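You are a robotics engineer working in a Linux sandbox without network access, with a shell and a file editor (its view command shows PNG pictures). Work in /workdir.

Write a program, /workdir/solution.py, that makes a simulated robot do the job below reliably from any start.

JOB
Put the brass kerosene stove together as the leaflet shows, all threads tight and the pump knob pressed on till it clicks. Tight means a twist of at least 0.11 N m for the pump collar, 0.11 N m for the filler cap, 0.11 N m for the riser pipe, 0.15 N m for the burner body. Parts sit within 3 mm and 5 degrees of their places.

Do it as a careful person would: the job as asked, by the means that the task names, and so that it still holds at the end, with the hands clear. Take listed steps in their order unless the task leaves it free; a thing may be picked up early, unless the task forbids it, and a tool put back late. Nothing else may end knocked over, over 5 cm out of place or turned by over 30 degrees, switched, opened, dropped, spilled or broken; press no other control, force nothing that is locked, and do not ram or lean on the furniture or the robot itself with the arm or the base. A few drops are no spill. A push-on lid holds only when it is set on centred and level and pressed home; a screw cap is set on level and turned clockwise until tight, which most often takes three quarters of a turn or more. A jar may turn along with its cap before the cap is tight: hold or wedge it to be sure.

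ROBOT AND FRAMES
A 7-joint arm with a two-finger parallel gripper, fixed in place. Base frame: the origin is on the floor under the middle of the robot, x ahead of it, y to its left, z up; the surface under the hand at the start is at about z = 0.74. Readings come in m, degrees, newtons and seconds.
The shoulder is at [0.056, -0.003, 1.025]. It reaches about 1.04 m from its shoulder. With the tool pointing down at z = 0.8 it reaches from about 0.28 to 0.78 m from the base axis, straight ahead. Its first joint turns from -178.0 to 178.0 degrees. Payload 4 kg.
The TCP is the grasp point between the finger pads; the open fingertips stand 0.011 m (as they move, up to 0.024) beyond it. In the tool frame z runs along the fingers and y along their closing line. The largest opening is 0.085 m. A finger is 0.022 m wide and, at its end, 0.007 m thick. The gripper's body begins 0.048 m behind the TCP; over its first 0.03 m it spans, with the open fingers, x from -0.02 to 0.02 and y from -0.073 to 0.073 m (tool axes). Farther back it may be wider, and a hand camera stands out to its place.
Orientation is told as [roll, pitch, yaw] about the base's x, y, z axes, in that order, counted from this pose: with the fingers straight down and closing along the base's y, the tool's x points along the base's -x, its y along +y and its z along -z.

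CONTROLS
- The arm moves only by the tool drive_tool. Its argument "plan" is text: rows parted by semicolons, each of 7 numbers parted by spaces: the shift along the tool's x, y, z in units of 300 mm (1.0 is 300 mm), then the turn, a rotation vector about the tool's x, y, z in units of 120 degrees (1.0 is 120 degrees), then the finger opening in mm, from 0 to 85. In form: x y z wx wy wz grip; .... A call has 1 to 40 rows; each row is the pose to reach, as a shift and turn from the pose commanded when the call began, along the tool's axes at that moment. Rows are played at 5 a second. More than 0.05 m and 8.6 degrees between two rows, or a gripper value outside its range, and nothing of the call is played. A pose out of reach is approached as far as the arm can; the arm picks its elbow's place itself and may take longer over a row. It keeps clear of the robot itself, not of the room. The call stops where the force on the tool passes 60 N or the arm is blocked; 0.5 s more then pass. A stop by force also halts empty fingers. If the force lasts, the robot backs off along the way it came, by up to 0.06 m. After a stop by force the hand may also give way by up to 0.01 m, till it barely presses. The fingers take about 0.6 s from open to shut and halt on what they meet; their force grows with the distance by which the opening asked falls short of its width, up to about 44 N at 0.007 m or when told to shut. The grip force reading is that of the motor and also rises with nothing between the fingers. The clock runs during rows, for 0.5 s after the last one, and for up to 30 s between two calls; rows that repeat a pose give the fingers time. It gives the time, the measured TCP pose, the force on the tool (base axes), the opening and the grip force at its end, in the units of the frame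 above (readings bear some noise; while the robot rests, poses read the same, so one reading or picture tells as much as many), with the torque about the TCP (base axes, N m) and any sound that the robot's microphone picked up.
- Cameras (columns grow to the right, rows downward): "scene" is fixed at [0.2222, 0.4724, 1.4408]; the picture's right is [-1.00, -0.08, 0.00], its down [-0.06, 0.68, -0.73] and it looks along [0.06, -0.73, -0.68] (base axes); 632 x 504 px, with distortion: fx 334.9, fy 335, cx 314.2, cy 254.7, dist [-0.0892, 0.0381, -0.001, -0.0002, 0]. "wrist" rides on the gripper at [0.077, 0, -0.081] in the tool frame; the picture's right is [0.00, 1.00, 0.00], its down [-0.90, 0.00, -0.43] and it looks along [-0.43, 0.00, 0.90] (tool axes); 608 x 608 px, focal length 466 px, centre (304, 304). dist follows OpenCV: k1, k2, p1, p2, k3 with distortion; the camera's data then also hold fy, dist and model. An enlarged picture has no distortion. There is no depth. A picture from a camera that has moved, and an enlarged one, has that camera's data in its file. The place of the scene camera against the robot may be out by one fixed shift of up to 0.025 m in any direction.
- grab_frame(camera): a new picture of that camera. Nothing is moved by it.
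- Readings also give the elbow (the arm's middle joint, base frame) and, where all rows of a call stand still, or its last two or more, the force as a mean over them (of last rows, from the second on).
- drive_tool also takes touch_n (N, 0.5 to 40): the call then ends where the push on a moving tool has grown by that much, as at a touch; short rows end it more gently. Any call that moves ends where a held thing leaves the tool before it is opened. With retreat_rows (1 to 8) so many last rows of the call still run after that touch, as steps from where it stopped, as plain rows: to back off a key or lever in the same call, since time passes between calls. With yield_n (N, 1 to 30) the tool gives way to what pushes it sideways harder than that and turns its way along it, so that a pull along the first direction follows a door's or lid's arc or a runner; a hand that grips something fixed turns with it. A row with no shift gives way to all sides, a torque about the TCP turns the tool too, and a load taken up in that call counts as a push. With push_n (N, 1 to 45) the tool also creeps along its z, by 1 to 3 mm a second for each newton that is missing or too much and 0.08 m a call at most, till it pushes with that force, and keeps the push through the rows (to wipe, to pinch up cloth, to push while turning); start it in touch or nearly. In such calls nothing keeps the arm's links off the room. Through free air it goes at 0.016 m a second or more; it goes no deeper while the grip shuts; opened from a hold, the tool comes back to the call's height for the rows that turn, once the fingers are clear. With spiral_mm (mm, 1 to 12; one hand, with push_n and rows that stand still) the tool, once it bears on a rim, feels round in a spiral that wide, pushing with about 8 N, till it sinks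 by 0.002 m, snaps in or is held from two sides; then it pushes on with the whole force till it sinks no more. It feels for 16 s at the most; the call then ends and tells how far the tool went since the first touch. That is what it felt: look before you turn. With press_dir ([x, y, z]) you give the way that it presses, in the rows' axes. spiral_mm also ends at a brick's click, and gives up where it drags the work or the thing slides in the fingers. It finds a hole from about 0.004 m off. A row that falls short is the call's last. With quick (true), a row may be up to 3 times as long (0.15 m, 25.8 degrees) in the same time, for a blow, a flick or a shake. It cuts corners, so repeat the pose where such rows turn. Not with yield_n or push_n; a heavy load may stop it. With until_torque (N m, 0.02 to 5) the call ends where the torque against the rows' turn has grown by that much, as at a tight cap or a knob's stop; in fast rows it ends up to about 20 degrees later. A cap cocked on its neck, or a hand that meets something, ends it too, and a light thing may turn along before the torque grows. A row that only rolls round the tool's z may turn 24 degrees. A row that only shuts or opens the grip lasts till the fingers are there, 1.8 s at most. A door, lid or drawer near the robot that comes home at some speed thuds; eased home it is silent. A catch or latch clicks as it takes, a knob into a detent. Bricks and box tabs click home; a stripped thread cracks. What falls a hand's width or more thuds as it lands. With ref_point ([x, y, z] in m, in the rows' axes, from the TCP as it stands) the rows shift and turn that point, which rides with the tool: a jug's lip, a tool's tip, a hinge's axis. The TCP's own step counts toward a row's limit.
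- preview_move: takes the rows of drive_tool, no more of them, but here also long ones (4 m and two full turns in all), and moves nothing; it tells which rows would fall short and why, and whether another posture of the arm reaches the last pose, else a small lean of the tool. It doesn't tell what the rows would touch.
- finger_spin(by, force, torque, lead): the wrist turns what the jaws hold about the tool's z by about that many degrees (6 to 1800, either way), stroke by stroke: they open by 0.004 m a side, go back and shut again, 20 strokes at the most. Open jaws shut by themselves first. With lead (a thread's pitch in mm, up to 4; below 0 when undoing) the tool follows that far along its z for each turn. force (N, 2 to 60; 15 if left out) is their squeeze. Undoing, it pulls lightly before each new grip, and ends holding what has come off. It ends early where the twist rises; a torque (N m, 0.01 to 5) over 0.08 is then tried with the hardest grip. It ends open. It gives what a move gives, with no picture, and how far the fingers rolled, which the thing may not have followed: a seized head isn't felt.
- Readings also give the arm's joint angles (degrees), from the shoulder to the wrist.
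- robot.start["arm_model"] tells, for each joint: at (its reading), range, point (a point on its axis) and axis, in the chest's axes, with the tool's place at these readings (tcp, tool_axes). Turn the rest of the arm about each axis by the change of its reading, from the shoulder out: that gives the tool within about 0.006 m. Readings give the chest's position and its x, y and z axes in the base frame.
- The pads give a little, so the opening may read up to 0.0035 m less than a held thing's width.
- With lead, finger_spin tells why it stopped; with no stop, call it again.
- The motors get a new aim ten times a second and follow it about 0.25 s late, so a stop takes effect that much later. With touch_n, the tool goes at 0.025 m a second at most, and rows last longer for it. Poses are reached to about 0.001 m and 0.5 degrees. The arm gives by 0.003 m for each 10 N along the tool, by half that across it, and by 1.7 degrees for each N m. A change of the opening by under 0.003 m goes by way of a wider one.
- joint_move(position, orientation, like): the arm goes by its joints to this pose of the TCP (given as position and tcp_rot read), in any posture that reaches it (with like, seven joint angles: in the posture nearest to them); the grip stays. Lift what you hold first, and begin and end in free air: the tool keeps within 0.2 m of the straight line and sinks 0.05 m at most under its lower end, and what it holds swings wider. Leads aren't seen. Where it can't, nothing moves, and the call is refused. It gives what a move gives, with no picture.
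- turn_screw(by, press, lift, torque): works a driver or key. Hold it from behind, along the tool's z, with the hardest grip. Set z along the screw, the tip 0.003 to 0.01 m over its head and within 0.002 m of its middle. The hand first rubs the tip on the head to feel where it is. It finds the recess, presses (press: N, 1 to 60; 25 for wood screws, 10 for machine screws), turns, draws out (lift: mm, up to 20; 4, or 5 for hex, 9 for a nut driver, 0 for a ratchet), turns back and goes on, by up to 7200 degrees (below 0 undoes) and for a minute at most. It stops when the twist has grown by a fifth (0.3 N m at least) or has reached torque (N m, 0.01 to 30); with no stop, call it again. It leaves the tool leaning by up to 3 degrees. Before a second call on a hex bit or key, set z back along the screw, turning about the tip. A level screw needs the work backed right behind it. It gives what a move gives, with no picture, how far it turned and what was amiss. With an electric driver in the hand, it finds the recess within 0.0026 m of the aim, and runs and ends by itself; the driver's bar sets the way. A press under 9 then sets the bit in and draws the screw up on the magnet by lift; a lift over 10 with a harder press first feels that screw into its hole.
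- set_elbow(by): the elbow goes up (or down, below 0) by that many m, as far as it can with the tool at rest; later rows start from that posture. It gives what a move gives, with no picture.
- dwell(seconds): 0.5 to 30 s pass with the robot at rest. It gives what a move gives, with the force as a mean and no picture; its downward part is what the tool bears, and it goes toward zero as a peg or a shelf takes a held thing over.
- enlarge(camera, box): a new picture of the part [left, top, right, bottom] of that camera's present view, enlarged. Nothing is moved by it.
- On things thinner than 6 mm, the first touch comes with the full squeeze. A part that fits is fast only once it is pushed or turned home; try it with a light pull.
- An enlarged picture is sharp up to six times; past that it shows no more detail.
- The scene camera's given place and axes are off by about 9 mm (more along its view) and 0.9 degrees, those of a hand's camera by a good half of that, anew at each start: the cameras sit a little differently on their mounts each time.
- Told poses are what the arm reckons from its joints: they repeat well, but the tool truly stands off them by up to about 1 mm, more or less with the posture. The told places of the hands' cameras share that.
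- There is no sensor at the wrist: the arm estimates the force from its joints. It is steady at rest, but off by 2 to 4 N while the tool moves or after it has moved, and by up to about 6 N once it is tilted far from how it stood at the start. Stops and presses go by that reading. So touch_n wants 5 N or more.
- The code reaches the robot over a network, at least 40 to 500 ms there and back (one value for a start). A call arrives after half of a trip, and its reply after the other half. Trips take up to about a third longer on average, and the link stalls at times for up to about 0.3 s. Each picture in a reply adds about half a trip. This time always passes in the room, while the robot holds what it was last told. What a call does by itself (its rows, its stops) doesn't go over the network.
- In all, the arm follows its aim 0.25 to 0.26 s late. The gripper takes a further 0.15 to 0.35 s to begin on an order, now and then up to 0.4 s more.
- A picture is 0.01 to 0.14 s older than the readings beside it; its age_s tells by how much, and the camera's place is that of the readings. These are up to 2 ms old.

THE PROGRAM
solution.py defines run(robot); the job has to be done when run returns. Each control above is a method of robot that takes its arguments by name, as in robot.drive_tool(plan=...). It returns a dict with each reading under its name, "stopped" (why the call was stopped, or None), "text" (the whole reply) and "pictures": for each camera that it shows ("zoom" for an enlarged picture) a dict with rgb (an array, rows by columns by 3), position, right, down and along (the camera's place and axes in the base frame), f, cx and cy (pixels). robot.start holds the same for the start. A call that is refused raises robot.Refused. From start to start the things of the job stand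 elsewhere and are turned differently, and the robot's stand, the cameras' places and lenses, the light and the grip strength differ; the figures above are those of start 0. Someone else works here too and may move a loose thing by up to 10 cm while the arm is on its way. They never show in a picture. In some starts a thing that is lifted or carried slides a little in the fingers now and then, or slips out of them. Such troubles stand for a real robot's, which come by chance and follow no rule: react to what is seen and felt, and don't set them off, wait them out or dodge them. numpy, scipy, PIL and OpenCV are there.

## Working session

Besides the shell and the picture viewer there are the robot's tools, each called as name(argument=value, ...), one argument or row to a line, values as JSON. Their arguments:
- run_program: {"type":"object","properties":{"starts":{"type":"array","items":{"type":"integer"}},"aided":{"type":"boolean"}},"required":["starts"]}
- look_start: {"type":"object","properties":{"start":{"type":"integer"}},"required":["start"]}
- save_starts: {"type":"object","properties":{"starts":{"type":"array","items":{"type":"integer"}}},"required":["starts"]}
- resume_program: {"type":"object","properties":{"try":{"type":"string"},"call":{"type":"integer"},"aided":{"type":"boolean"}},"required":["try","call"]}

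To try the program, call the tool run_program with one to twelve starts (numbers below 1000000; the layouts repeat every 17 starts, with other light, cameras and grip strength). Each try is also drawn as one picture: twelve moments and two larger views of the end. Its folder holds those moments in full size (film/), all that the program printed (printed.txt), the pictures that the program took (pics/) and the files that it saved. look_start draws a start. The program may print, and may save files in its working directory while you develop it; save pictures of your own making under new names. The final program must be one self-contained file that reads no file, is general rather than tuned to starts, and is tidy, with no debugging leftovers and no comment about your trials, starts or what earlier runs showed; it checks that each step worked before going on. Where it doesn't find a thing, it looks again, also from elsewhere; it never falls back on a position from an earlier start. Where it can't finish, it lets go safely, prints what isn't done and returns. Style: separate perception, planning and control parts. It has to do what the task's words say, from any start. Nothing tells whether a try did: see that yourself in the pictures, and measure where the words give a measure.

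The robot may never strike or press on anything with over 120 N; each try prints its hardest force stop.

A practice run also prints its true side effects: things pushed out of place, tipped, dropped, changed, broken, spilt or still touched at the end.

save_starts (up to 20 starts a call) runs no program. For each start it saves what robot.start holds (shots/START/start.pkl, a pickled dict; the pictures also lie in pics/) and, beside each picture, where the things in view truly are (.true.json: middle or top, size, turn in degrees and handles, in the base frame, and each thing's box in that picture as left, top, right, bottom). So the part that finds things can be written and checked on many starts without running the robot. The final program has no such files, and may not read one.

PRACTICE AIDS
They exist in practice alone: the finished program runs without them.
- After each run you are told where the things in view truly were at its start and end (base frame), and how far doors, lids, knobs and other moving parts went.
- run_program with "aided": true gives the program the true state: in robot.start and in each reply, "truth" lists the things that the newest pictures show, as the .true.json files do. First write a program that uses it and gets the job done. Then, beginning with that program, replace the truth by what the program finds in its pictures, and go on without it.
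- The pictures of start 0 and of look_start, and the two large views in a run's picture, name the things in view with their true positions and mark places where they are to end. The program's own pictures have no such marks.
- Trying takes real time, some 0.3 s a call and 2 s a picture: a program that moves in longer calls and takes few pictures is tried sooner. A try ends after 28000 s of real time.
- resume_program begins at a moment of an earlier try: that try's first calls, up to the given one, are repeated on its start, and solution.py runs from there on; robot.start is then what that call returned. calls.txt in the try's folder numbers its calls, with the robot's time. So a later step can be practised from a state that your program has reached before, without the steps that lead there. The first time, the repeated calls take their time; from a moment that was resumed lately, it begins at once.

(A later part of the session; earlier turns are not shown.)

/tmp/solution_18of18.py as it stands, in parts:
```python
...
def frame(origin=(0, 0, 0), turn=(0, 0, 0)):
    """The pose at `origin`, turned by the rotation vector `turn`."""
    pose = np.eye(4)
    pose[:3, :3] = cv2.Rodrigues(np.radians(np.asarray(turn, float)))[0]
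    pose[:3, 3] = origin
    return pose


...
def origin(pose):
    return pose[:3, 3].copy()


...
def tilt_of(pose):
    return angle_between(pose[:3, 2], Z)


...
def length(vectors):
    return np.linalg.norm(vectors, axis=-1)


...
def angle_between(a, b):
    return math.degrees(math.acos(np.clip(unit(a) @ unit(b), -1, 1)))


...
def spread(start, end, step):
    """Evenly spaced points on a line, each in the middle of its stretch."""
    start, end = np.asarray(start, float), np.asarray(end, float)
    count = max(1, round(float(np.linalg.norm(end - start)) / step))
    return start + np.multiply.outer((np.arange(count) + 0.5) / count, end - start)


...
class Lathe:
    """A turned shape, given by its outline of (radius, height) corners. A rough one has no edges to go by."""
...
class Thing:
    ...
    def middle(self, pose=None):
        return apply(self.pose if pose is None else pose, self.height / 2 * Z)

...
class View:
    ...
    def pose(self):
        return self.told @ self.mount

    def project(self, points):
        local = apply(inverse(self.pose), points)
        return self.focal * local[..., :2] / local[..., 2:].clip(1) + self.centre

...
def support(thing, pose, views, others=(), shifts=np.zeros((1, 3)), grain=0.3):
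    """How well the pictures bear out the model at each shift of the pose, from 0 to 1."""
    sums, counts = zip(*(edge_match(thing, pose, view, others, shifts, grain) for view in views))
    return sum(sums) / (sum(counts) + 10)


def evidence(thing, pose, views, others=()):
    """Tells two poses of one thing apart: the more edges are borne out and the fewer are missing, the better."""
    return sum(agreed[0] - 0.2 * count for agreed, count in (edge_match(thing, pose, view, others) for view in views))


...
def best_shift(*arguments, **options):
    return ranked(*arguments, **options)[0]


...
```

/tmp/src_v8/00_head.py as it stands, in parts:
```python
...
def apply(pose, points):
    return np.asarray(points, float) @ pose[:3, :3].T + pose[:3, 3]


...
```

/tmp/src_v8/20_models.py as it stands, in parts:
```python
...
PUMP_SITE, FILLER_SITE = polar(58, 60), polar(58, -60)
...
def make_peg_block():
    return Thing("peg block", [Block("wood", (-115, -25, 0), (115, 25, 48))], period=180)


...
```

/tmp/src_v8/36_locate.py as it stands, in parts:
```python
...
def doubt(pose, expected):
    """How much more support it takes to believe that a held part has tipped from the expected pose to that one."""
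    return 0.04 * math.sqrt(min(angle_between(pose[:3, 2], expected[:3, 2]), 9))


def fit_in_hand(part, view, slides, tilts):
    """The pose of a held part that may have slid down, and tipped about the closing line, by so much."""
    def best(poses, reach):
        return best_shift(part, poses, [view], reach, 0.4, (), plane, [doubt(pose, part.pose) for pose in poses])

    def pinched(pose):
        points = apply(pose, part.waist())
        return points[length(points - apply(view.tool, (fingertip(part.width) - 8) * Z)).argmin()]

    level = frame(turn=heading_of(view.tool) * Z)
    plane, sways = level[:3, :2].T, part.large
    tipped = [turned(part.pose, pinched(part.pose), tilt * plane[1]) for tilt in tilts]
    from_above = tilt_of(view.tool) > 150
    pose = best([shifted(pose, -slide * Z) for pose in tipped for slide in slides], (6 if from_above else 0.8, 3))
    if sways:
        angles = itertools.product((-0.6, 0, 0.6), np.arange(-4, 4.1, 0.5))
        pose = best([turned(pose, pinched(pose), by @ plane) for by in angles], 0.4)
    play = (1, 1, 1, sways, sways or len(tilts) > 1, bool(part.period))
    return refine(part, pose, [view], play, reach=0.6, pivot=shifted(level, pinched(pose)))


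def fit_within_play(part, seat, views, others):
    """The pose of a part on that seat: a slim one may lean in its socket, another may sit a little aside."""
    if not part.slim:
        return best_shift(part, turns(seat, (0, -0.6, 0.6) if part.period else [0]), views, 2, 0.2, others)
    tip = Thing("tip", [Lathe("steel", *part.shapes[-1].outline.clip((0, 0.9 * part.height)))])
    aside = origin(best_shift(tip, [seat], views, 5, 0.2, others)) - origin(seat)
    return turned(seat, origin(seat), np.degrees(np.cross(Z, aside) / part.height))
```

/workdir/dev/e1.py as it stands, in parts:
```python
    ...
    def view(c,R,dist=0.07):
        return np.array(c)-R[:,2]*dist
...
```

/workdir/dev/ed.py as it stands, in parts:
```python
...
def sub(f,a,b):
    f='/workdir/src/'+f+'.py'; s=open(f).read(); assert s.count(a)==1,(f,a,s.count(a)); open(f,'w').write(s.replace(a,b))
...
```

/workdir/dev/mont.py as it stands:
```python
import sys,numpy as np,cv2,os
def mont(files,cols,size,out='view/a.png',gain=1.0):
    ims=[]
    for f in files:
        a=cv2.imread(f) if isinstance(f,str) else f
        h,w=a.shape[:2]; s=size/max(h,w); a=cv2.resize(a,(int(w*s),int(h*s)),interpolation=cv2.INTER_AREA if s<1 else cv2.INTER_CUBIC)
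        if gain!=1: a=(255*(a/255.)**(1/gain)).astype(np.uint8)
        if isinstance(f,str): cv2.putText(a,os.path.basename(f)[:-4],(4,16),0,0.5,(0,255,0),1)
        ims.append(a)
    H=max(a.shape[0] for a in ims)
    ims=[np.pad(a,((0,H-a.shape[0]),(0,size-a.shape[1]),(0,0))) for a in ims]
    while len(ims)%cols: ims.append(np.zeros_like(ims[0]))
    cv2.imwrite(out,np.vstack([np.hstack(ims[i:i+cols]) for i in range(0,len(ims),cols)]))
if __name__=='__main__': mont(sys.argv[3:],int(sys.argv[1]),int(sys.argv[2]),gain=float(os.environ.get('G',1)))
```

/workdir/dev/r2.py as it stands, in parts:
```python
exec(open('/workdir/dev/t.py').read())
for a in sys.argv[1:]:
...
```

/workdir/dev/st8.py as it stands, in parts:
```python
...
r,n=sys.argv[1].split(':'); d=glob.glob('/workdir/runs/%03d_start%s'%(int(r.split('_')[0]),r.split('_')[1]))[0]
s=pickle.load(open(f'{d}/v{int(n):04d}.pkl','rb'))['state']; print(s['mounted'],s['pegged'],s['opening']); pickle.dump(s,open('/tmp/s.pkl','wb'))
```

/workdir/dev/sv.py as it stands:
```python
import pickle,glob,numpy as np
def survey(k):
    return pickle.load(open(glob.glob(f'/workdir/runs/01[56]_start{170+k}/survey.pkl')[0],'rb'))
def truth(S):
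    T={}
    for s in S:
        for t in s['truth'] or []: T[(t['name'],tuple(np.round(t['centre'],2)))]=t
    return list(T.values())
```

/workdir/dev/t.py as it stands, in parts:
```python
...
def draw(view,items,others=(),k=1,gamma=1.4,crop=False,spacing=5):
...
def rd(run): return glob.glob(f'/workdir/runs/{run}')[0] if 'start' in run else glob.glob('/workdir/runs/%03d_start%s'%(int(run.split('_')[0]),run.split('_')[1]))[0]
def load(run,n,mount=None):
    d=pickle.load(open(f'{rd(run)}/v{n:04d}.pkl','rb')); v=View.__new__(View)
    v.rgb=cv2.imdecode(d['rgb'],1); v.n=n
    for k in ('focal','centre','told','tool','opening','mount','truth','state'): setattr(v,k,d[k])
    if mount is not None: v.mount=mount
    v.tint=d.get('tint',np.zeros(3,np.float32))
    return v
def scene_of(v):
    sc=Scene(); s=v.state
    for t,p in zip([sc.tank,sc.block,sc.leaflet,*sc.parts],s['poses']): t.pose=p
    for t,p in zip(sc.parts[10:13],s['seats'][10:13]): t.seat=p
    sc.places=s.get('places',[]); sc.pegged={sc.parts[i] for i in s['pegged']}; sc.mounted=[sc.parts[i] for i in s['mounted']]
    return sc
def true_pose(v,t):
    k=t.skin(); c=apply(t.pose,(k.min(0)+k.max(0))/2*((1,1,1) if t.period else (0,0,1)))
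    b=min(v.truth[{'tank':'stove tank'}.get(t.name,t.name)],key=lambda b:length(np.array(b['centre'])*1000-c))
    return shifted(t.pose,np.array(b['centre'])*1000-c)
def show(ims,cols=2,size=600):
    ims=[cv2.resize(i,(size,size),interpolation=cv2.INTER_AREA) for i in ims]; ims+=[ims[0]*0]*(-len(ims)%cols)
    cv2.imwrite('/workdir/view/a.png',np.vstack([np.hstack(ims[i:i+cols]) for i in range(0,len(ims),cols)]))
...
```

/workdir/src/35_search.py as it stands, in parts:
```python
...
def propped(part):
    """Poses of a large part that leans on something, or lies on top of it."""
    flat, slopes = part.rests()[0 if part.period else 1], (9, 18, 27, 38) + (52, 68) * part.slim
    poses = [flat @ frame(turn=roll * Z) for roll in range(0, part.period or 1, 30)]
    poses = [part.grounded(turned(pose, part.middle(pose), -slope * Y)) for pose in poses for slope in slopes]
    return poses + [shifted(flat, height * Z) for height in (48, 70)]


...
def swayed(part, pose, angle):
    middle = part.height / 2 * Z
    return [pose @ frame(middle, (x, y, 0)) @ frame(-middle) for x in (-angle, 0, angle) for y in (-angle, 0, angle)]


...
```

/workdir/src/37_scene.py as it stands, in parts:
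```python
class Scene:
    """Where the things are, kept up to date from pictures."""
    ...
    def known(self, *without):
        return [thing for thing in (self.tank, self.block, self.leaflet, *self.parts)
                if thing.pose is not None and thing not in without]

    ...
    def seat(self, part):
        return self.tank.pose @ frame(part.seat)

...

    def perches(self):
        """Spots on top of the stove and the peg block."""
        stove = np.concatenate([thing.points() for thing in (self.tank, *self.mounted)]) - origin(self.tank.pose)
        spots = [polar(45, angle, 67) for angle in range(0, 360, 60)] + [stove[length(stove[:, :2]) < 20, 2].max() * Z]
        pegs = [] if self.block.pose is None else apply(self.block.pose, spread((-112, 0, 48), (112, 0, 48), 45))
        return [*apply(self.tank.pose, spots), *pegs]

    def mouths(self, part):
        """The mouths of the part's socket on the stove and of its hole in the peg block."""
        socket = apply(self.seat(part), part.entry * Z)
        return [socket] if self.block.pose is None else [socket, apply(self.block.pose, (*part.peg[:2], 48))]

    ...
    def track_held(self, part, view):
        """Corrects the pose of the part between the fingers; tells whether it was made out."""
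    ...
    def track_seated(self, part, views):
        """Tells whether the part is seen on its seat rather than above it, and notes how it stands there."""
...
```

```bash
cd /workdir && export OMP_NUM_THREADS=1 && grep -n "^[A-Z_, ]* = " src/20_models.py src/00_head.py && timeout 300 python3 - <<'E'
exec(open('dev/ed.py').read())
sub('20_models','(115, 25, 48))]','(115, 25, BLOCK_HEIGHT))]')
sub('35_search','for height in (48, 70)]','for height in (BLOCK_HEIGHT, 70)]')
sub('37_scene','''        pegs = [] if self.block.pose is None else apply(self.block.pose, spread((-112, 0, 48), (112, 0, 48), 45))
        return [*apply(self.tank.pose, spots), *pegs]''','''        return [*apply(self.tank.pose, spots), *self.peg_holes(self.parts)]''')
sub('37_scene','''        socket = apply(self.seat(part), part.entry * Z)
        return [socket] if self.block.pose is None else [socket, apply(self.block.pose, (*part.peg[:2], 48))]''','''        return [apply(self.seat(part), part.entry * Z), *self.peg_holes([part])]''')
sub('37_scene','''    def perches(self):''','''    def peg_holes(self, parts):
        if self.block.pose is None:
            return []
        return [apply(self.block.pose, (*part.peg[:2], BLOCK_HEIGHT)) for part in parts if part.peg]

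    def perches(self):''')
s=open('src/20_models.py').read()
import re
s=re.sub(r'(?m)^(PUMP_SITE.*|.*PUMP_SITE = .*)$',lambda m:'BLOCK_HEIGHT = 48\n'+m[0],s,count=1); open('src/20_models.py','w').write(s)
exec(open('dev/t.py').read())
v=load('51_319',52); pickle.dump(v.state,open('/tmp/s.pkl','wb')); sc=scene_of(v); print(np.array(sc.perches())[-5:],sc.mouths(sc.rod))
E
sed -n 1,12p src/20_models.py; timeout 200 python3 dev/r2.py 51_410:47:2 51_319:49:2; sed -n 44,50p runs/051_start319/calls.txt;  grep -n "^4[6-9]\|^50" runs/051_start319/log.txt | cut -c1-120; python3 dev/mk.py state=/tmp/s.pkl "only=pump rod"
```

```text
src/20_models.py:4:TABLE = 740.0
src/20_models.py:5:LEG_SITES = [polar(94, angle) for angle in (0, 120, -120)]
src/20_models.py:6:PUMP_SITE, FILLER_SITE = polar(58, 60), polar(58, -60)
src/20_models.py:7:PITCH, THREAD_DEPTH = 1.5, 4.5
src/00_head.py:21:X, Y, Z = np.eye(3)
src/00_head.py:22:SIX_WAYS = np.array([X, Y, Z, -X, -Y, -Z])
[[395.84 492.79 788.  ]
 [368.66 528.66 788.  ]
 [341.49 564.52 788.  ]
 [314.31 600.39 788.  ]
 [287.13 636.25 788.  ]] [array([506.8, 404.6, 865. ]), array([368.66, 528.66, 788.  ])]

# ---------------------------------------------------------------------------- models

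TABLE = 740.0
LEG_SITES = [polar(94, angle) for angle in (0, 120, -120)]
BLOCK_HEIGHT = 48
PUMP_SITE, FILLER_SITE = polar(58, 60), polar(58, -60)
PITCH, THREAD_DEPTH = 1.5, 4.5


@dataclass(eq=False)
class Thing:
51_410:47:2 [50, 52, 55] [([0.457, 0.328, 0.832], 0)] [(array([456., 327., 832.]), 0, 0.54), (array([559., 185., 902.]), 24, 0.31), (array([580.,  12., 816.]), 88, 0.27)] 48
51_319:49:2 [52, 54, 56] [([0.363, 0.547, 0.823], 27)] [(array([364., 546., 823.]), 27, 0.61), (array([673., 311., 765.]), 126, 0.42), (array([630., 342., 791.]), 92, 0.32)] 48
44 96.9 s drive_tool
45 99.2 s drive_tool
46 101.5 s drive_tool
47 103.1 s drive_tool
48 104.4 s drive_tool
49 105.7 s drive_tool
50 110.4 s drive_tool
45:46    . drive  101.5 [ 385.5  510.7 1028.5] [ -0.4   0.1 -98.3] F [-1.  -1.  -0.2] w 16.0 j [-14.  20.] ['heard: thud
46:46 NOTE injected drop pump rod
47:46 TROUBLE in aim injected
48:46 > recover pump rod
49:46 > release 
50:47    . drive  103.1 [ 384.7  510.6 1028. ] [ -0.4   0.1 -98.3] F [-1.6 -1.4 -0.5] w 17.9 j [-14.  20.] 
51:48    . drive  104.4 [ 384.7  510.6 1028. ] [ -0.4   0.1 -98.3] F [-1.8 -1.1 -0.4] w 25.9 j [-14.  20.] 
52:49    . drive  105.7 [ 384.7  511.2 1067.3] [ -0.4   0.1 -98.3] F [-1.6 -0.5 -0.3] w 25.9 j [-14.  20.] 
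53:49 > search pump rod
54:49 > search_part pump rod
55:49 > colour_maps pump rod
56:49 > look_round 
57:50    . drive  110.4 [ 429.3  426.1 1019.9] [ -0.2  -0.1 117.5] F [-1.7 -0.2  1.7] w 25.9 j [  14. -106.] 
```

```bash
cd /workdir && python3 - <<'E'
s=open('src/20_models.py').read()
s=s.replace('BLOCK_HEIGHT = 48\n','').replace('TABLE = 740.0\n','TABLE, BLOCK_HEIGHT = 740.0, 48\n'); open('src/20_models.py','w').write(s)
E
python3 dev/mk.py state=/tmp/s.pkl "only=pump rod"
```

```text
(no output)
```

resume_program(
  try="051_start319",
  call=49,
  aided=true,
)

```text
start 319: the program ran to its end; ended at 482 s after 130 calls; force stops 0; side effects: none; picture: runs/056_start319/film.png
truly, at the start (base frame, m): stove tank middle [0.555, 0.426, 0.803], turned -139.0 degrees; pump rod middle [0.368, 0.53, 0.79], turned -53.0 degrees; spirit cup middle [0.586, 0.236, 0.747], turned 16.0 degrees; burner thimble middle [0.494, 0.26, 0.748], turned 56.0 degrees; flame cap middle [0.461, 0.579, 0.752], turned -4.0 degrees; wind shield middle [0.351, 0.37, 0.765], turned 68.0 degrees; stove leg middle [0.341, 0.566, 0.835], turned -53.0 degrees; stove leg middle [0.314, 0.602, 0.835], turned -53.0 degrees; stove leg middle [0.287, 0.638, 0.835], turned -53.0 degrees; pan ring middle [0.788, 0.193, 0.75], turned -38.0 degrees; filler cap middle [0.686, 0.297, 0.75], turned 41.0 degrees; riser pipe middle [0.395, 0.494, 0.809], turned -53.0 degrees; pump collar middle [0.422, 0.319, 0.748], turned 31.0 degrees; burner body middle [0.627, 0.025, 0.761], turned 92.0 degrees; pump knob middle [0.558, 0.083, 0.753], turned 66.0 degrees
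truly, at the end (base frame, m): stove tank middle [0.555, 0.426, 0.803], turned -139.0 degrees; pump rod middle [0.505, 0.405, 0.853], turned 125.0 degrees; spirit cup middle [0.586, 0.236, 0.747], turned 16.0 degrees; burner thimble middle [0.494, 0.26, 0.748], turned 56.0 degrees; flame cap middle [0.461, 0.579, 0.752], turned -4.0 degrees; wind shield middle [0.351, 0.37, 0.765], turned 68.0 degrees; stove leg middle [0.341, 0.566, 0.835], turned -53.0 degrees; stove leg middle [0.314, 0.602, 0.835], turned -53.0 degrees; stove leg middle [0.287, 0.638, 0.835], turned -53.0 degrees; pan ring middle [0.788, 0.193, 0.75], turned -38.0 degrees; filler cap middle [0.686, 0.297, 0.75], turned 41.0 degrees; riser pipe middle [0.395, 0.494, 0.809], turned -53.0 degrees; pump collar middle [0.422, 0.319, 0.748], turned 31.0 degrees; burner body middle [0.627, 0.025, 0.761], turned 92.0 degrees; pump knob middle [0.558, 0.083, 0.753], turned 66.0 degrees; peg block middle [0.341, 0.566, 0.764], turned 127.0 degrees
Trouble with the pump rod: the pump rod isn't seen on its seat.
Not put on: filler cap, riser pipe, pump collar, spirit cup, burner body, burner thimble, flame cap, wind shield, pump knob, stove leg, stove leg, stove leg, pan ring.
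```

```bash
cd /workdir && grep -v "\. drive\|\. joint\|\. set_e" runs/056_start319/log.txt | grep -v "look_round\|look_closely\|> search\|colour_maps" | cut -c1-170 | head -50; grep -A12 "> lower" runs/056_start319/log.txt | cut -c1-170 | head -16
```

```text
0 ===== pump rod 39
0 > put_on pump rod
0 > fetch pump rod
0 > approach pump rod
3  < track pump rod False [385.1 510.5 936.4] d [0. 0. 0.] sup 0.01 v[2, 3] err [ 22.3 -36.5 157.4] tilt 0.2/27 0.2s
17  < make_out pump rod 0.52 [364. 546. 823.] err [ 1.  -0.7  0.1] tilt 26.9/27 [13, 15, 17]
20  < track pump rod True [369.7 527.2 783.8] d [-0.1 -0.1  0. ] sup 0.70 v[19, 20] err [ 0.8 -0.8  0.1] tilt 26.9/27 0.2s
20 > grasp pump rod
25 > set_down 
28 TRUE MOVE pump rod [0.512, 0.157, 0.781] [0.512, 0.158, 0.747] yaw -111.0 -117.0 tilt 95
28 > release 
38  < make_out pump rod 0.59 [515. 156. 747.] err [ 1.8 -0.7  0.1] tilt 92.0/91 [34, 36, 38]
38 > approach pump rod
41  < track pump rod True [556.3 141.  748.6] d [ 0.2 -0.6  0. ] sup 0.80 v[40, 41] err [ 2.  -1.1  0.1] tilt 92.0/91 0.1s
41 > grasp pump rod
47 > insert pump rod
47 > aim pump rod
52  < track_held pump rod True [514.8 391.8 889.2] d [  0.8  -0.2 -10. ] sup 0.29 v[52] err [ -0.2   0.6 -11.8] tilt 0.2/1 1.3s
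52  < track tank True [564.1 417.3 740. ] d [0.5 1.1 0. ] sup 0.68 v[51, 52] err [ 2.2 -0.7  1.5] tilt 0.0/0 0.3s
52 > lower pump rod
59 > aim pump rod
63  < track_held pump rod True [532.6 364.3 897.6] d [ 17.1 -29.2   6.8] sup 0.58 v[63] err [  8.6 -14.2  -7.9] tilt 22.7/1 1.2s
63  < track tank True [563.9 417.4 740. ] d [-0.2  0.1  0. ] sup 0.60 v[62, 63] err [ 2.  -0.7  1.5] tilt 0.0/0 0.3s
63 > lower pump rod
70 > release 
71 TRUE MOVE pump rod [0.499, 0.415, 0.875] [0.363, 0.422, 0.751] yaw -87.0 105.0 tilt 101
72 TRUE MOVE pump rod [0.363, 0.422, 0.751] [0.36, 0.416, 0.747] yaw 105.0 -111.0 tilt 91
72 > inspect pump rod
73  < track_seated pump rod False [506.1 404.5 813.6] d [0. 0. 0.] sup 0.04 v[73] err [146.3 -11.7 110.6] tilt 0.4/91 0.1s
79  < track_seated pump rod False [506.1 404.5 813.6] d [0. 0. 0.] sup 0.00 v[77, 79] err [146.3 -11.7 110.6] tilt 0.4/91 0.2s
79 TROUBLE in inspect the pump rod isn't seen on its seat
79 > recover pump rod
87  < make_out pump rod 0.00 [506. 405. 747.] err [145.7 -11.1   0.1] tilt 92.0/91 [83, 85, 87]
102  < make_out pump rod 0.54 [361. 416. 747.] err [ 1.4 -0.2  0.1] tilt 92.0/91 [98, 100, 102]
102 > review 
106  < track tank True [564.  416.4 740. ] d [ 0.  -1.1  0. ] sup 0.76 v[104, 106] err [ 2.  -1.8  1.5] tilt 0.0/0 0.3s
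106 > put_on pump rod
106 > fetch pump rod
106 > approach pump rod
109  < track pump rod True [405.8 416.8 748.6] d [ 0.4 -0.2  0. ] sup 0.70 v[108, 109] err [ 1.8 -0.2  0.1] tilt 92.0/91 0.2s
109 > grasp pump rod
113 > insert pump rod
113 > aim pump rod
119  < track_held pump rod True [498.2 413.  904. ] d [ 1.2 -3.8  4. ] sup 0.38 v[119] err [ 0.2 -0.1  3. ] tilt 2.8/2 1.4s
119  < track tank True [563.  415.3 740. ] d [-0.9 -1.1  0. ] sup 0.63 v[118, 119] err [ 1.1 -2.8  1.5] tilt 0.0/0 0.3s
119 > lower pump rod
125 > release 
127 > inspect pump rod
128  < track_seated pump rod True [506.2 403.8 809. ] d [-1.1  0.  -3.3] sup 0.62 v[128] err [ 0.7 -1.5 -0. ] tilt 0.8/1 0.1s
128 > withdraw 
52 > lower pump rod
53    . drive  262.8 [517.8 389.2 987.7] [  0.   47.9 -58.5] F [-0.5 -1.3 -0.2] w 6.1 j [-22. 106.] 
54    . drive {'touch_n': 7} 264.7 [516.9 389.2 966.8] [ -0.6  47.3 -58.9] F [-1.1 -1.6  1.2] w 6.1 j [-21. 107.] 
55    . drive  265.7 [517.3 388.8 966.6] [ -0.6  47.3 -58.9] F [-1.3 -1.3  1.1] w 6.1 j [-21. 107.] 
56    . drive  266.8 [517.4 390.4 966.5] [ -0.6  47.3 -58.8] F [-1.2 -1.8 -0.1] w 6.1 j [-21. 107.] 
57    . drive {'touch_n': 7} 275.5 [516.8 390.1 906.5] [ -0.6  47.3 -58.9] F [-0.7 -2.3  1.6] w 6.1 j [-21. 112.] 
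58    . drive {'touch_n': 7} 277.2 [517.6 390.2 899.2] [ -0.6  47.3 -58.9] F [-1.3 -1.8  1.9] w 6.1 j [-21. 112.] 
59    . drive {'touch_n': 9} 283.5 [518.  389.9 983.2] [ -0.6  47.3 -58.8] F [ 0.4 -1.2 -1.4] w 6.1 j [-22. 105.] 
59 > aim pump rod
60    . drive  284.8 [ 525.7  375.9 1001.7] [  0.   47.9 -59. ] F [-1.1 -0.6  0.4] w 6.1 j [-22. 105.] 
61    . drive {'touch_n': 15} 286.0 [525.9 375.7 988.4] [ -0.1  48.4 -58.6] F [-0.3 -0.5  1.5] w 6.1 j [-21. 107.] 
63  < track_held pump rod True [532.6 364.3 897.6] d [ 17.1 -29.2   6.8] sup 0.58 v[63] err [  8.6 -14.2  -7.9] tilt 22.7/1 1.2s
63  < track tank True [563.9 417.4 740. ] d [-0.2  0.1  0. ] sup 0.60 v[62, 63] err [ 2.  -0.7  1.5] tilt 0.0/0 0.3s
63 > lower pump rod
64    . drive  289.6 [519.  387.  988.2] [  0.4  71.  -58. ] F [ 0.7 -2.8  1.1] w 6.1 j [-29. 116.] 
65    . drive {'touch_n': 7} 291.9 [519.3 386.3 957.9] [ -1.5  71.2 -59.7] F [ 0.7 -1.2  1.6] w 6.1 j [-29. 118.] 
```

```bash
cd /workdir && export OMP_NUM_THREADS=1 && sed -n '/^41 > grasp/,/^52 > lower/p' runs/056_start319/log.txt | cut -c1-150; timeout 200 python3 - <<'E'
exec(open('/workdir/dev/t.py').read())
ims=[]
for n in (52,63,119):
    v=load('56_319',n); sc=scene_of(v); ims.append(draw(v,[]))
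for n in (52,63,119):
    v=load('56_319',n); sc=scene_of(v); p=sc.rod; q=true_pose(v,p); print(origin(p.pose),origin(q),tilt_of(p.pose),support(p,p.pose,[v]),support(p,q,[v])); ims.append(draw(v,[(p,p.pose)],spacing=2))
show(ims,3,460)
E
```

```text
41 > grasp pump rod
42    . drive  244.3 [473.2 171.4 800.5] [  0.1 -43.8 -19.7] F [ 0.3 -2.8  0.2] w 28.2 j [8. 8.] 
43    . drive {'touch_n': 10} 246.8 [473.  170.3 765.9] [ -0.1 -44.1 -19.7] F [ 1.6 -5.2  1.4] w 28.2 j [ 6. -1.] 
44    . drive  247.8 [472.9 170.3 765.9] [ -0.1 -44.1 -19.7] F [ 1.4 -5.2  1.1] w 28.2 j [ 6. -1.] 
45    . drive  248.9 [473.  170.3 766. ] [ -0.1 -44.1 -19.7] F [ 1.3 -5.1  1.2] w 28.2 j [ 6. -1.] 
46    . drive  250.2 [473.  170.8 766. ] [ -0.1 -44.1 -19.7] F [ 1.  -4.6  0.5] w 6.1 j [ 6. -1.] 
47    . drive  252.3 [472.7 170.8 815.8] [ -0.1 -44.1 -19.7] F [-0.2 -3.9  0. ] w 6.1 j [ 8. 12.] 
47 > insert pump rod
47 > aim pump rod
48    . drive  256.7 [526.4 374.9 993. ] [  0.   48.  -58.5] F [-0.9 -1.8  1.2] w 6.1 j [-42.  97.] 
49    . drive {'touch_n': 15} 257.6 [525.1 374.7 987.4] [ -0.1  47.9 -58.5] F [-0.1 -1.1  1.9] w 6.1 j [-42.  97.] 
50    . set_e {'by': 0.2} 259.3 [524.7 374.6 987. ] [  0.   47.9 -58.5] F [-0.5 -1.1  1.3] w 6.1 j [-21. 107.] ['out of reach, approached as far as th
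52  < track_held pump rod True [514.8 391.8 889.2] d [  0.8  -0.2 -10. ] sup 0.29 v[52] err [ -0.2   0.6 -11.8] tilt 0.2/1 1.3s
52  < track tank True [564.1 417.3 740. ] d [0.5 1.1 0. ] sup 0.68 v[51, 52] err [ 2.2 -0.7  1.5] tilt 0.0/0 0.3s
52 > lower pump rod
[513.97 392.01 899.15] [514.97 390.98 901.  ] 0.048902742656073424 [0.03] [0.26]
[515.47 393.56 890.76] [514.77 393.49 902.  ] 0.7043261257881047 [0.13] [0.13]
[496.99 416.76 899.97] [496.74 415.39 901.  ] 0.6063491206746 [0.04] [0.1]
```

View /workdir/view/a.png

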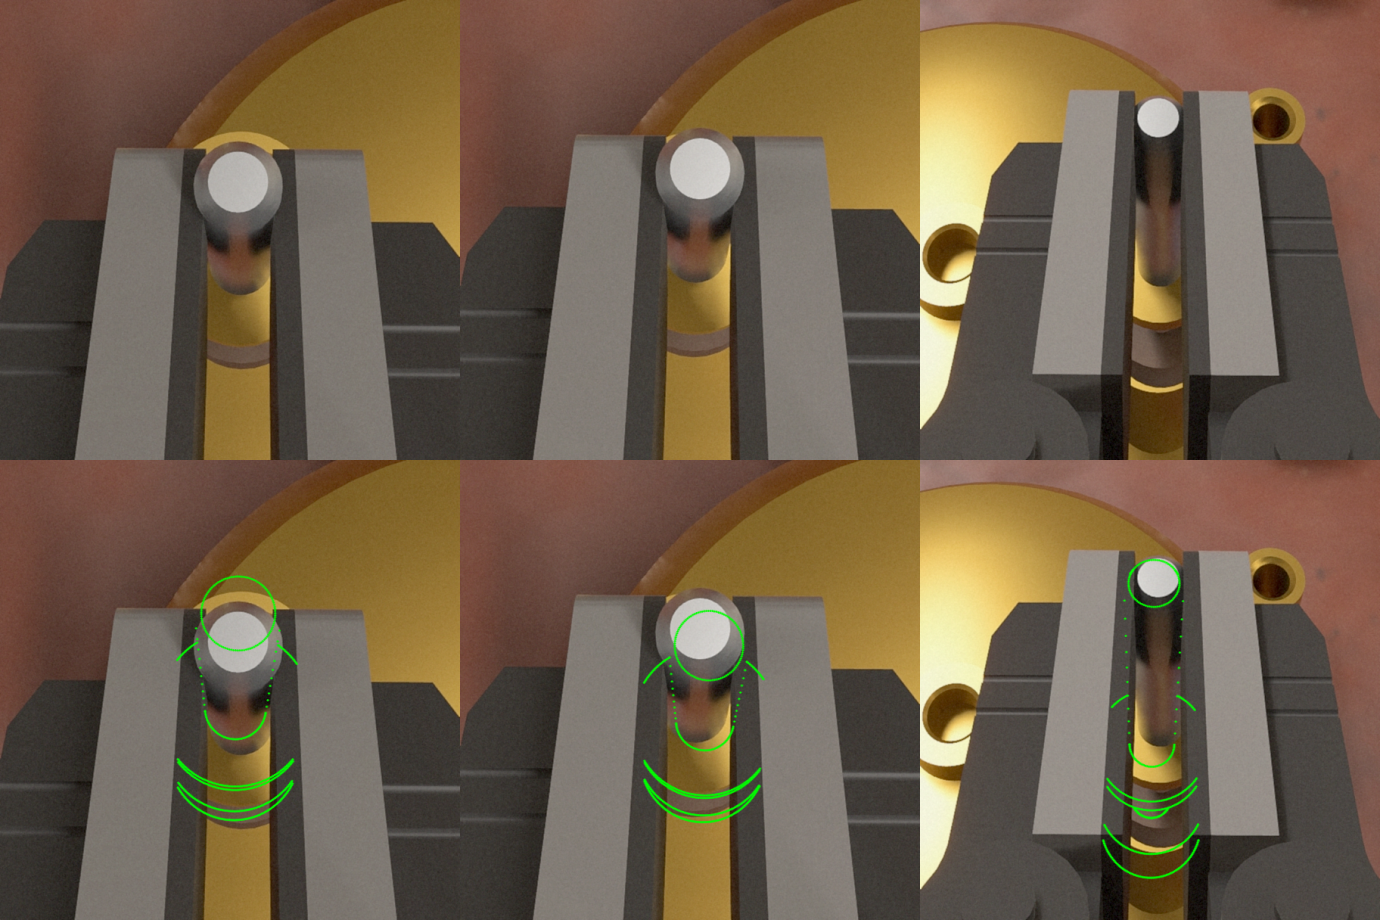

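```bash
cd /workdir && export OMP_NUM_THREADS=1 && grep -n -A2 "rod = \|leg = " src/20_models.py; grep -n -A22 "^class Lathe" src/10_shapes.py; timeout 200 python3 - <<'E'
exec(open('/workdir/dev/t.py').read())
ims=[]
for n,k in ((15,20),(17,20),(36,41),(38,41),(41,41),(100,109)):
    v=load('56_319',n); sc=scene_of(load('56_319',k)); p=sc.rod
    p.pose=best_shift(p,[p.pose],[v],1.5,.15)
    im=draw(v,[(p,p.pose)],spacing=1.5,k=3); u=(v.project(apply(p.pose,[[0,0,85]]))[0]+.5)*3-.5; w=v.project(apply(p.pose,[[0,0,85]])+origin(v.pose@frame(8*X))-origin(v.pose))[0]
    h=int(length(w*3-u)); ims.append(cv2.getRectSubPix(im,(2*h,2*h),tuple(map(float,u))))
show(ims,6,240)
E
```

```text
124:    rod = [Lathe("brass", (3, 36), (7.4, 36), (7.4, 40), (3, 40)),
125-           Lathe("leather", (0, 0), (6.5, 0), (8, 1.5), (8, 16), (3, 16)),
126-           Lathe("mirror", (3, 16), (3, 86.5), (2.55, 88), (0, 88))]
--
138:    leg = Lathe("steel", (0, 0), (4, 0), (5, 1.5), (5, 165), (3.25, 165), (3.25, 172), (1.25, 178), (0, 178))
139-    ring = [Lathe("dark", (74, 0), (86, 0), (86, 4), (74, 4), (74, 0)),
140-            *(Lathe("dark", (4, 2), (6, 0), (11, 0), (11, 12), (4, 12), (4, 2), pose=frame(s)) for s in LEG_SITES),
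20:class Lathe:
21-    """A turned shape, given by its outline of (radius, height) corners. A rough one has no edges to go by."""
22-
23-    def __init__(self, colour, *outline, pose=np.eye(4), rough=False):
24-        self.colour, self.outline, self.pose, self.rough = colour, np.array(outline, float), pose, rough
25-        runs = unit(np.diff(self.outline, axis=0))
26-        sharp = np.r_[True, (runs[1:] * runs[:-1]).sum(1) < 0.88, True] & (self.outline[:, 0] > 0)
27-        self.creases = np.unique(self.outline[sharp], axis=0)
28-
29-    def edges(self, eye, step):
30-        """The creases and the silhouette as seen from `eye`: points and tangents."""
31-        found = [circle(r, z, step) for r, z in self.creases]
32-        for (r0, z0), (r1, z1) in itertools.pairwise(self.outline):
33-            if abs(z1 - z0) < step:
34-                continue
35-            cosine = (r0 + (eye[2] - z0) * (r1 - r0) / (z1 - z0)) / max(length(eye[:2]), 1e-6)
36-            if abs(cosine) < 1:
37-                for side in (-1, 1):
38-                    angle = bearing(eye) + side * math.degrees(math.acos(cosine))
39-                    start, end = polar(r0, angle, z0), polar(r1, angle, z1)
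40-                    points = spread(start, end, max(2 * step, abs(z1 - z0) / 16))
41-                    found.append((points, np.tile(unit(end - start), (len(points), 1))))
42-        return stacked(found)
```

View /workdir/view/a.png

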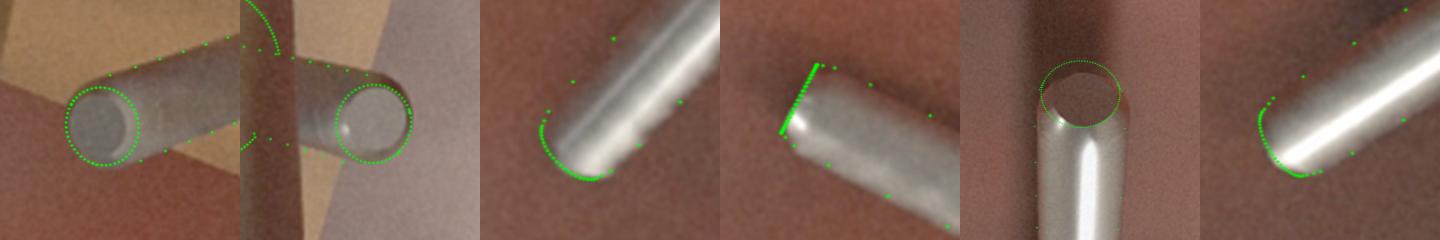

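```bash
cd /workdir && export OMP_NUM_THREADS=1 && cat > dev/w2.py <<'E'
exec(open('/workdir/dev/t.py').read())
import re
C=[]
for f in sorted(glob.glob('runs/0[3-5]*/log.txt')):
    for l in open(f):
        m=re.match(r'(\d+)  < (track_held|track_seated) pump rod True.* v\[(\d+)\] err',l)
        if m: C.append((f.split('/')[1],int(m[3]),m[2]))
out=[]; t0=time.time()
H=[c for c in C if c[2]=='track_held']; S=[c for c in C if c[2]!='track_held']
for run,n,kind in (H+S[::2])[int(sys.argv[1])::2]:
    if not os.path.exists(f'{rd(run)}/v{n:04d}.pkl'): continue
    v=load(run,n); row=[run,n,kind,round(180-tilt_of(v.tool))]
    for tip in (((3,86.5),(2.55,88)),((3,86.5),(2,88)),((3,86),(2,88))):
        sc=scene_of(v); p=sc.rod; p.shapes[-1]=Lathe("mirror",(3,16),*tip,(0,88))
        ok=sc.track_held(p,v) if kind=='track_held' else sc.track_seated(p,[v])
        e=origin(p.pose)-origin(true_pose(v,p)); T=v.truth['pump rod'][0]
        row.append([*e,tilt_of(p.pose)-T['tilt'],support(p,p.pose,[v],() if kind=='track_held' else sc.known(p))[0],ok,*apply(p.pose,88*Z)[:2]])
    out.append(row)
    if time.time()-t0>500: break
pickle.dump(out,open(f'/tmp/w2_{sys.argv[1]}.pkl','wb'))
E
(timeout 560 python3 dev/w2.py 0 & timeout 560 python3 dev/w2.py 1; wait); cat > /tmp/rep.py <<'E'
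import pickle,numpy as np
np.set_printoptions(precision=2,suppress=True,linewidth=170)
R=sum((pickle.load(open(f'/tmp/w2_{k}.pkl','rb')) for k in (0,1)),[])
for kind,f in (('track_held',lambda r:r[3]<25),('track_held',lambda r:r[3]>=25),('track_seated',lambda r:1)):
    S=[r for r in R if r[2]==kind and f(r)]; A=np.array([r[4:] for r in S],float); print(kind,len(S))
    for k in range(A.shape[1]): print('  rms',np.sqrt((A[:,k,:4]**2).mean(0)),'max',np.abs(A[:,k,:4]).max(0),'sup',np.percentile(A[:,k,4],[0,10,50]),'ok',A[:,k,5].sum(),'tip diff',np.abs(A[:,k,6:]-A[:,0,6:]).max().round(2))
for r in R:
    if r[2]=='track_held' and r[3]>=25: print(r[:2],r[3],*[np.array(x[2:5]) for x in r[4:]])
E
python3 /tmp/rep.py
```

```text
track_held 32
  rms [1.   0.74 1.01 0.41] max [1.74 1.86 2.37 0.73] sup [0.6  0.63 0.68] ok 32.0 tip diff 0.0
  rms [1.   0.69 0.88 0.43] max [2.37 1.77 1.85 0.78] sup [0.61 0.63 0.68] ok 32.0 tip diff 1.49
  rms [0.97 0.68 0.91 0.41] max [2.37 1.61 1.87 0.78] sup [0.66 0.68 0.74] ok 32.0 tip diff 1.49
track_held 5
  rms [3.88 6.36 6.91 9.75] max [ 8.6  14.2  11.81 21.75] sup [0.29 0.32 0.38] ok 5.0 tip diff 0.0
  rms [3.85 6.29 5.09 8.48] max [ 8.55 14.04  8.74 18.91] sup [0.32 0.34 0.41] ok 5.0 tip diff 1.6
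  rms [4.05 6.61 5.12 9.19] max [ 8.98 14.76  8.78 20.51] sup [0.3  0.33 0.43] ok 5.0 tip diff 1.32
track_seated 46
  rms [1.06 0.77 0.01 0.55] max [1.92 2.2  0.02 1.48] sup [0.12 0.45 0.53] ok 45.0 tip diff 0.0
  rms [1.07 0.78 0.01 0.53] max [1.89 2.4  0.02 0.95] sup [0.49 0.54 0.59] ok 46.0 tip diff 1.2
  rms [1.07 0.78 0.01 0.53] max [1.89 2.4  0.03 0.95] sup [0.46 0.52 0.62] ok 46.0 tip diff 1.2
['051_start434', 133] 48 [ 0.83 -0.04  0.67] [ 0.87 -0.05  0.66] [ 0.85 -0.05  0.68]
['056_start319', 52] 48 [-11.81  -0.75   0.29] [-8.74 -0.84  0.32] [-8.78 -0.34  0.3 ]
['056_start319', 119] 64 [2.97 0.79 0.38] [3.15 0.73 0.41] [3.2  0.73 0.43]
['051_start424', 99] 56 [-5.29 -0.9   0.37] [-6.35 -0.82  0.37] [-6.29 -0.87  0.37]
['056_start319', 63] 48 [-7.87 21.75  0.58] [ 1.51 18.91  0.62] [ 1.83 20.51  0.49]
```

```bash
cd /workdir && export OMP_NUM_THREADS=1 && sed -i 's/(3, 86.5), (2.55, 88)/(3, 86), (2, 88)/' src/20_models.py && grep -n -A24 "^def visible_edges" src/30_percept.py; grep -n -A22 "^def support" src/30_percept.py; grep -n -A14 "^def fingertip" src/20_models.py; timeout 200 python3 - <<'E'
exec(open('/workdir/dev/t.py').read())
ims=[]
for r,n in (('56_319',52),('56_319',119),('51_424',99)):
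    v=load(r,n); sc=scene_of(v); p=sc.rod; q=true_pose(v,p)
    q=best_shift(p,[a for b in swayed(p,q,1.5) for a in swayed(p,b,.5)],[v],3,.2); print(origin(q)-origin(true_pose(v,p)),tilt_of(q),support(p,q,[v]),v.focal,v.opening); ims.append(draw(v,[(p,q)],spacing=5))
show(ims,3,460)
E
```

```text
112:def visible_edges(thing, pose, view, others=(), spacing=5.0):
113-    """The thing's edge points and tangents, in its own frame, that the view would show at that pose."""
114-    step = spacing * view.pixel_size(thing.middle(pose))
115-    found = []
116-    for shape in thing.shapes:
117-        if not shape.rough:
118-            points, tangents = shape.edges(origin(inverse(pose @ shape.pose) @ view.pose), step)
119-            found.append((apply(shape.pose, points), tangents @ shape.pose[:3, :3].T))
120-    points, tangents = stacked(found)
121-    seen = in_sight(apply(pose, points), thing, pose, view, others)
122-    return points[seen], tangents[seen]
123-
124-
125-def edge_pixels(view, pose, points, tangents):
126-    """Where edge points fall in the picture, and the edges' normals there."""
127-    pixels = view.project(apply(pose, points))
128-    along = unit(view.project(apply(pose, points + 0.1 * tangents)) - pixels)
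129-    return pixels, along[:, ::-1] * (1, -1)
130-
131-
132-def edge_match(thing, pose, view, others=(), shifts=np.zeros((1, 3)), grain=0.3):
133-    """For each shift of the pose: the summed agreement of the model's edges with the picture; and their number."""
134-    blur = max(1, round(0.7 * grain / view.pixel_size(thing.middle(pose))))
135-    points, tangents = visible_edges(thing, pose, view, others, 2 + 2 * blur)
136-    if len(points) == 0:
143:def support(thing, pose, views, others=(), shifts=np.zeros((1, 3)), grain=0.3):
144-    """How well the pictures bear out the model at each shift of the pose, from 0 to 1."""
145-    sums, counts = zip(*(edge_match(thing, pose, view, others, shifts, grain) for view in views))
146-    return sum(sums) / (sum(counts) + 10)
147-
148-
149-def evidence(thing, pose, views, others=()):
150-    """Tells two poses of one thing apart: the more edges are borne out and the fewer are missing, the better."""
151-    return sum(agreed[0] - 0.2 * count for agreed, count in (edge_match(thing, pose, view, others) for view in views))
152-
153-
154-def merit(thing, pose, views, others=()):
155-    """The edges' support, cut down where one of the thing's colours is missing."""
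156-    found = {}
157-    for view in views:
158-        for shape in thing.shapes:
159-            points = apply(pose @ shape.pose, shape.skin(max(2.5, thing.radius / 10)))
160-            points = points[in_sight(points, thing, pose, view, others)]
161-            if len(points):
162-                found.setdefault(shape.colour, []).extend(sample(view.likeness(shape.colour), view.project(points)))
163-    shares = [np.nansum(values) / (np.isfinite(values).sum() + 1) for values in found.values() if len(values) > 8]
164-    return support(thing, pose, views, others)[0] * ramp(min(shares, default=0), 0.05, 0.3)
165-
163:def fingertip(opening):
164-    """How far the fingertips stand beyond the TCP."""
165-    return np.interp(opening, (5, 30, 55, 70, 85), (24.1, 23.3, 19.7, 16.0, 10.7))
166-
167-
168-@functools.cache
169-def finger_blocks(opening):
170-    """The two fingertips, the fingers and their knuckles, in the tool's frame."""
171-    half, tip = opening / 2, fingertip(opening)
172-    return [Block("dark", (-11, side * half, tip - top), (11, side * (half + thick), tip - bottom))
173-            for thick, bottom, top in ((8, 0, 16), (15, 16, 50), (30, 47, 100)) for side in (-1, 1)]
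174-
175-
176-@functools.cache
177-def hand_blocks(opening):
[0.53 0.33 0.  ] 0.6734474458958611 [0.36] 2022.8 6.1000000000000005
[ 2.22 -1.75  0.01] 1.4027346674942822 [0.35] 1459.8 6.1000000000000005
[ 0.07 -0.95  0.01] 1.162240864065771 [0.41] 1726.8 5.8999999999999995
```

View /workdir/view/a.png

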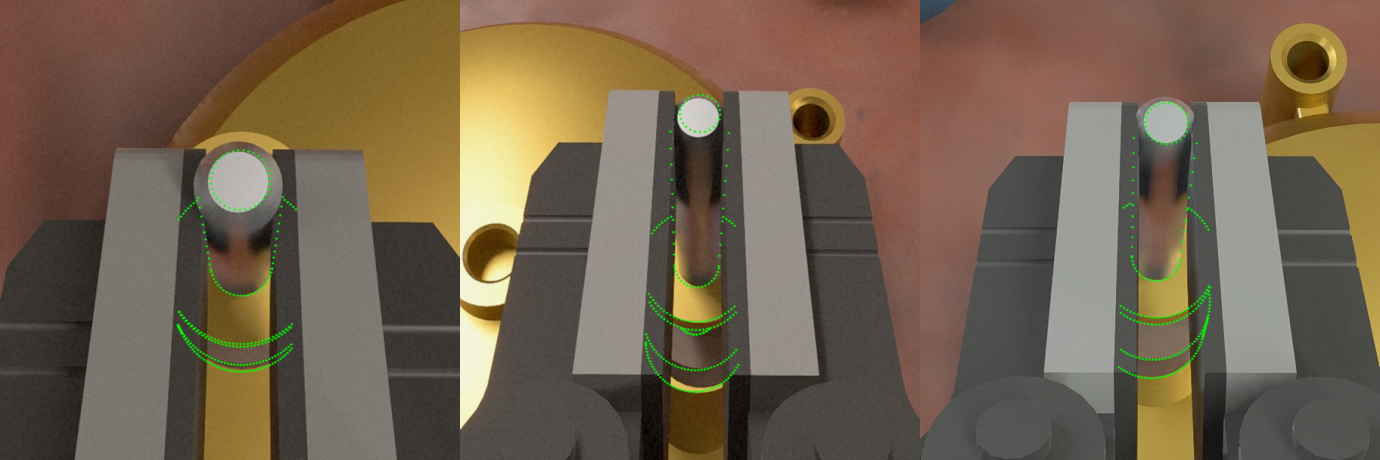

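```bash
cd /workdir && export OMP_NUM_THREADS=1 && cat > dev/w3.py <<'E'
exec(open('/workdir/dev/t.py').read())
import re,inspect
src=open('/workdir/src/36_locate.py').read(); body=src[src.index('def fit_in_hand'):src.index('def fit_within_play')]
exec(body.replace('def fit_in_hand','def fit_new').replace('tilt_of(view.tool) > 150','angle_between(origin(view.pose) - pinched(part.pose), Z) < 68'))
def both(f,part,view):
    pose=f(part,view,range(-2,11),[0]); a=b=pose
    if support(part,pose,[view])<Scene.CERTAIN:
        far=f(part,view,range(-10,29,2),range(-24,25,3))
        if support(part,far,[view])>support(part,pose,[view])+.02+doubt(far,part.pose):
            a=far
            if evidence(part,far,[view])>evidence(part,pose,[view]): b=far
    return a,b
C=[]
for f in sorted(glob.glob('runs/0[3-5]*/log.txt')):
    for l in open(f):
        m=re.match(r'(\d+)  < track_held (.*) (True|False).* d \[(.*?)\] sup (\S+) v\[(\d+)\] err.*tilt (\S+)/(\S+)',l)
        if m: C.append((f.split('/')[1],int(m[6]),m[2],float(m[5]),np.abs(np.array(m[4].split(),float)).max(),float(m[8])))
out=[]; t0=time.time()
for run,n,name,sup,d,tt in C[::-1][int(sys.argv[1])::2]:
    if not os.path.exists(f'{rd(run)}/v{n:04d}.pkl'): continue
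    v=load(run,n); lean=round(180-tilt_of(v.tool))
    if lean<26 and d<8 and tt<4: continue
    sc=scene_of(v); p=min((q for q in sc.parts if q.name==name and q.pose is not None),key=lambda q:length(q.middle()-origin(v.tool))); p0=p.pose
    sight=round(angle_between(origin(v.pose)-apply(v.tool,15*Z),Z)); row=[run,n,name,lean,sight]
    P=both(fit_in_hand,p,v); P=P+(both(fit_new,p,v) if lean>=26 else P)
    for q in P:
        p.pose=q; e=origin(q)-origin(true_pose(v,p)); row.append([*e,tilt_of(q)-tt,support(p,q,[v])[0]])
    out.append(row)
    if time.time()-t0>520: print('cut',run); break
pickle.dump(out,open(f'/tmp/w3_{sys.argv[1]}.pkl','wb'))
E
(timeout 570 python3 dev/w3.py 0 & timeout 570 python3 dev/w3.py 1; wait); cat > /tmp/rep.py <<'E'
import pickle,numpy as np
np.set_printoptions(precision=1,suppress=True,linewidth=170)
R=sum((pickle.load(open(f'/tmp/w3_{k}.pkl','rb')) for k in (0,1)),[]); print(len(R),sum(r[3]>=26 and r[4]<68 for r in R))
for r in sorted(R,key=lambda r:r[2]):
    A=np.array(r[5:],float)
    if np.abs(A[:,:4]-A[0,:4]).max()>1: print(r[0][1:3],r[0][9:],*r[1:5],*[f'{A[k,:4]}{A[k,4]:.2f}' for k in (0,2,3)])
E
python3 /tmp/rep.py
```

```text
49 24
36 218 471 pan ring 32 7 [-13.5  -7.4   3.1  -5.3]0.63 [-13.2  -7.5   7.5  -9. ]0.57 [-13.2  -7.5   7.5  -9. ]0.57
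56 319 52 pump rod 48 5 [-0.2  0.6 -8.8 -0.3]0.30 [-0.1  0.3 -6.7 -0.3]0.34 [-0.1  0.3 -6.7 -0.3]0.34
32 75 172 riser pipe 56 19 [-0.1 -0.8  0.6 -1.9]0.70 [-0.4 -1.  -0.5 -1.9]0.74 [-0.4 -1.  -0.5 -1.9]0.74
```

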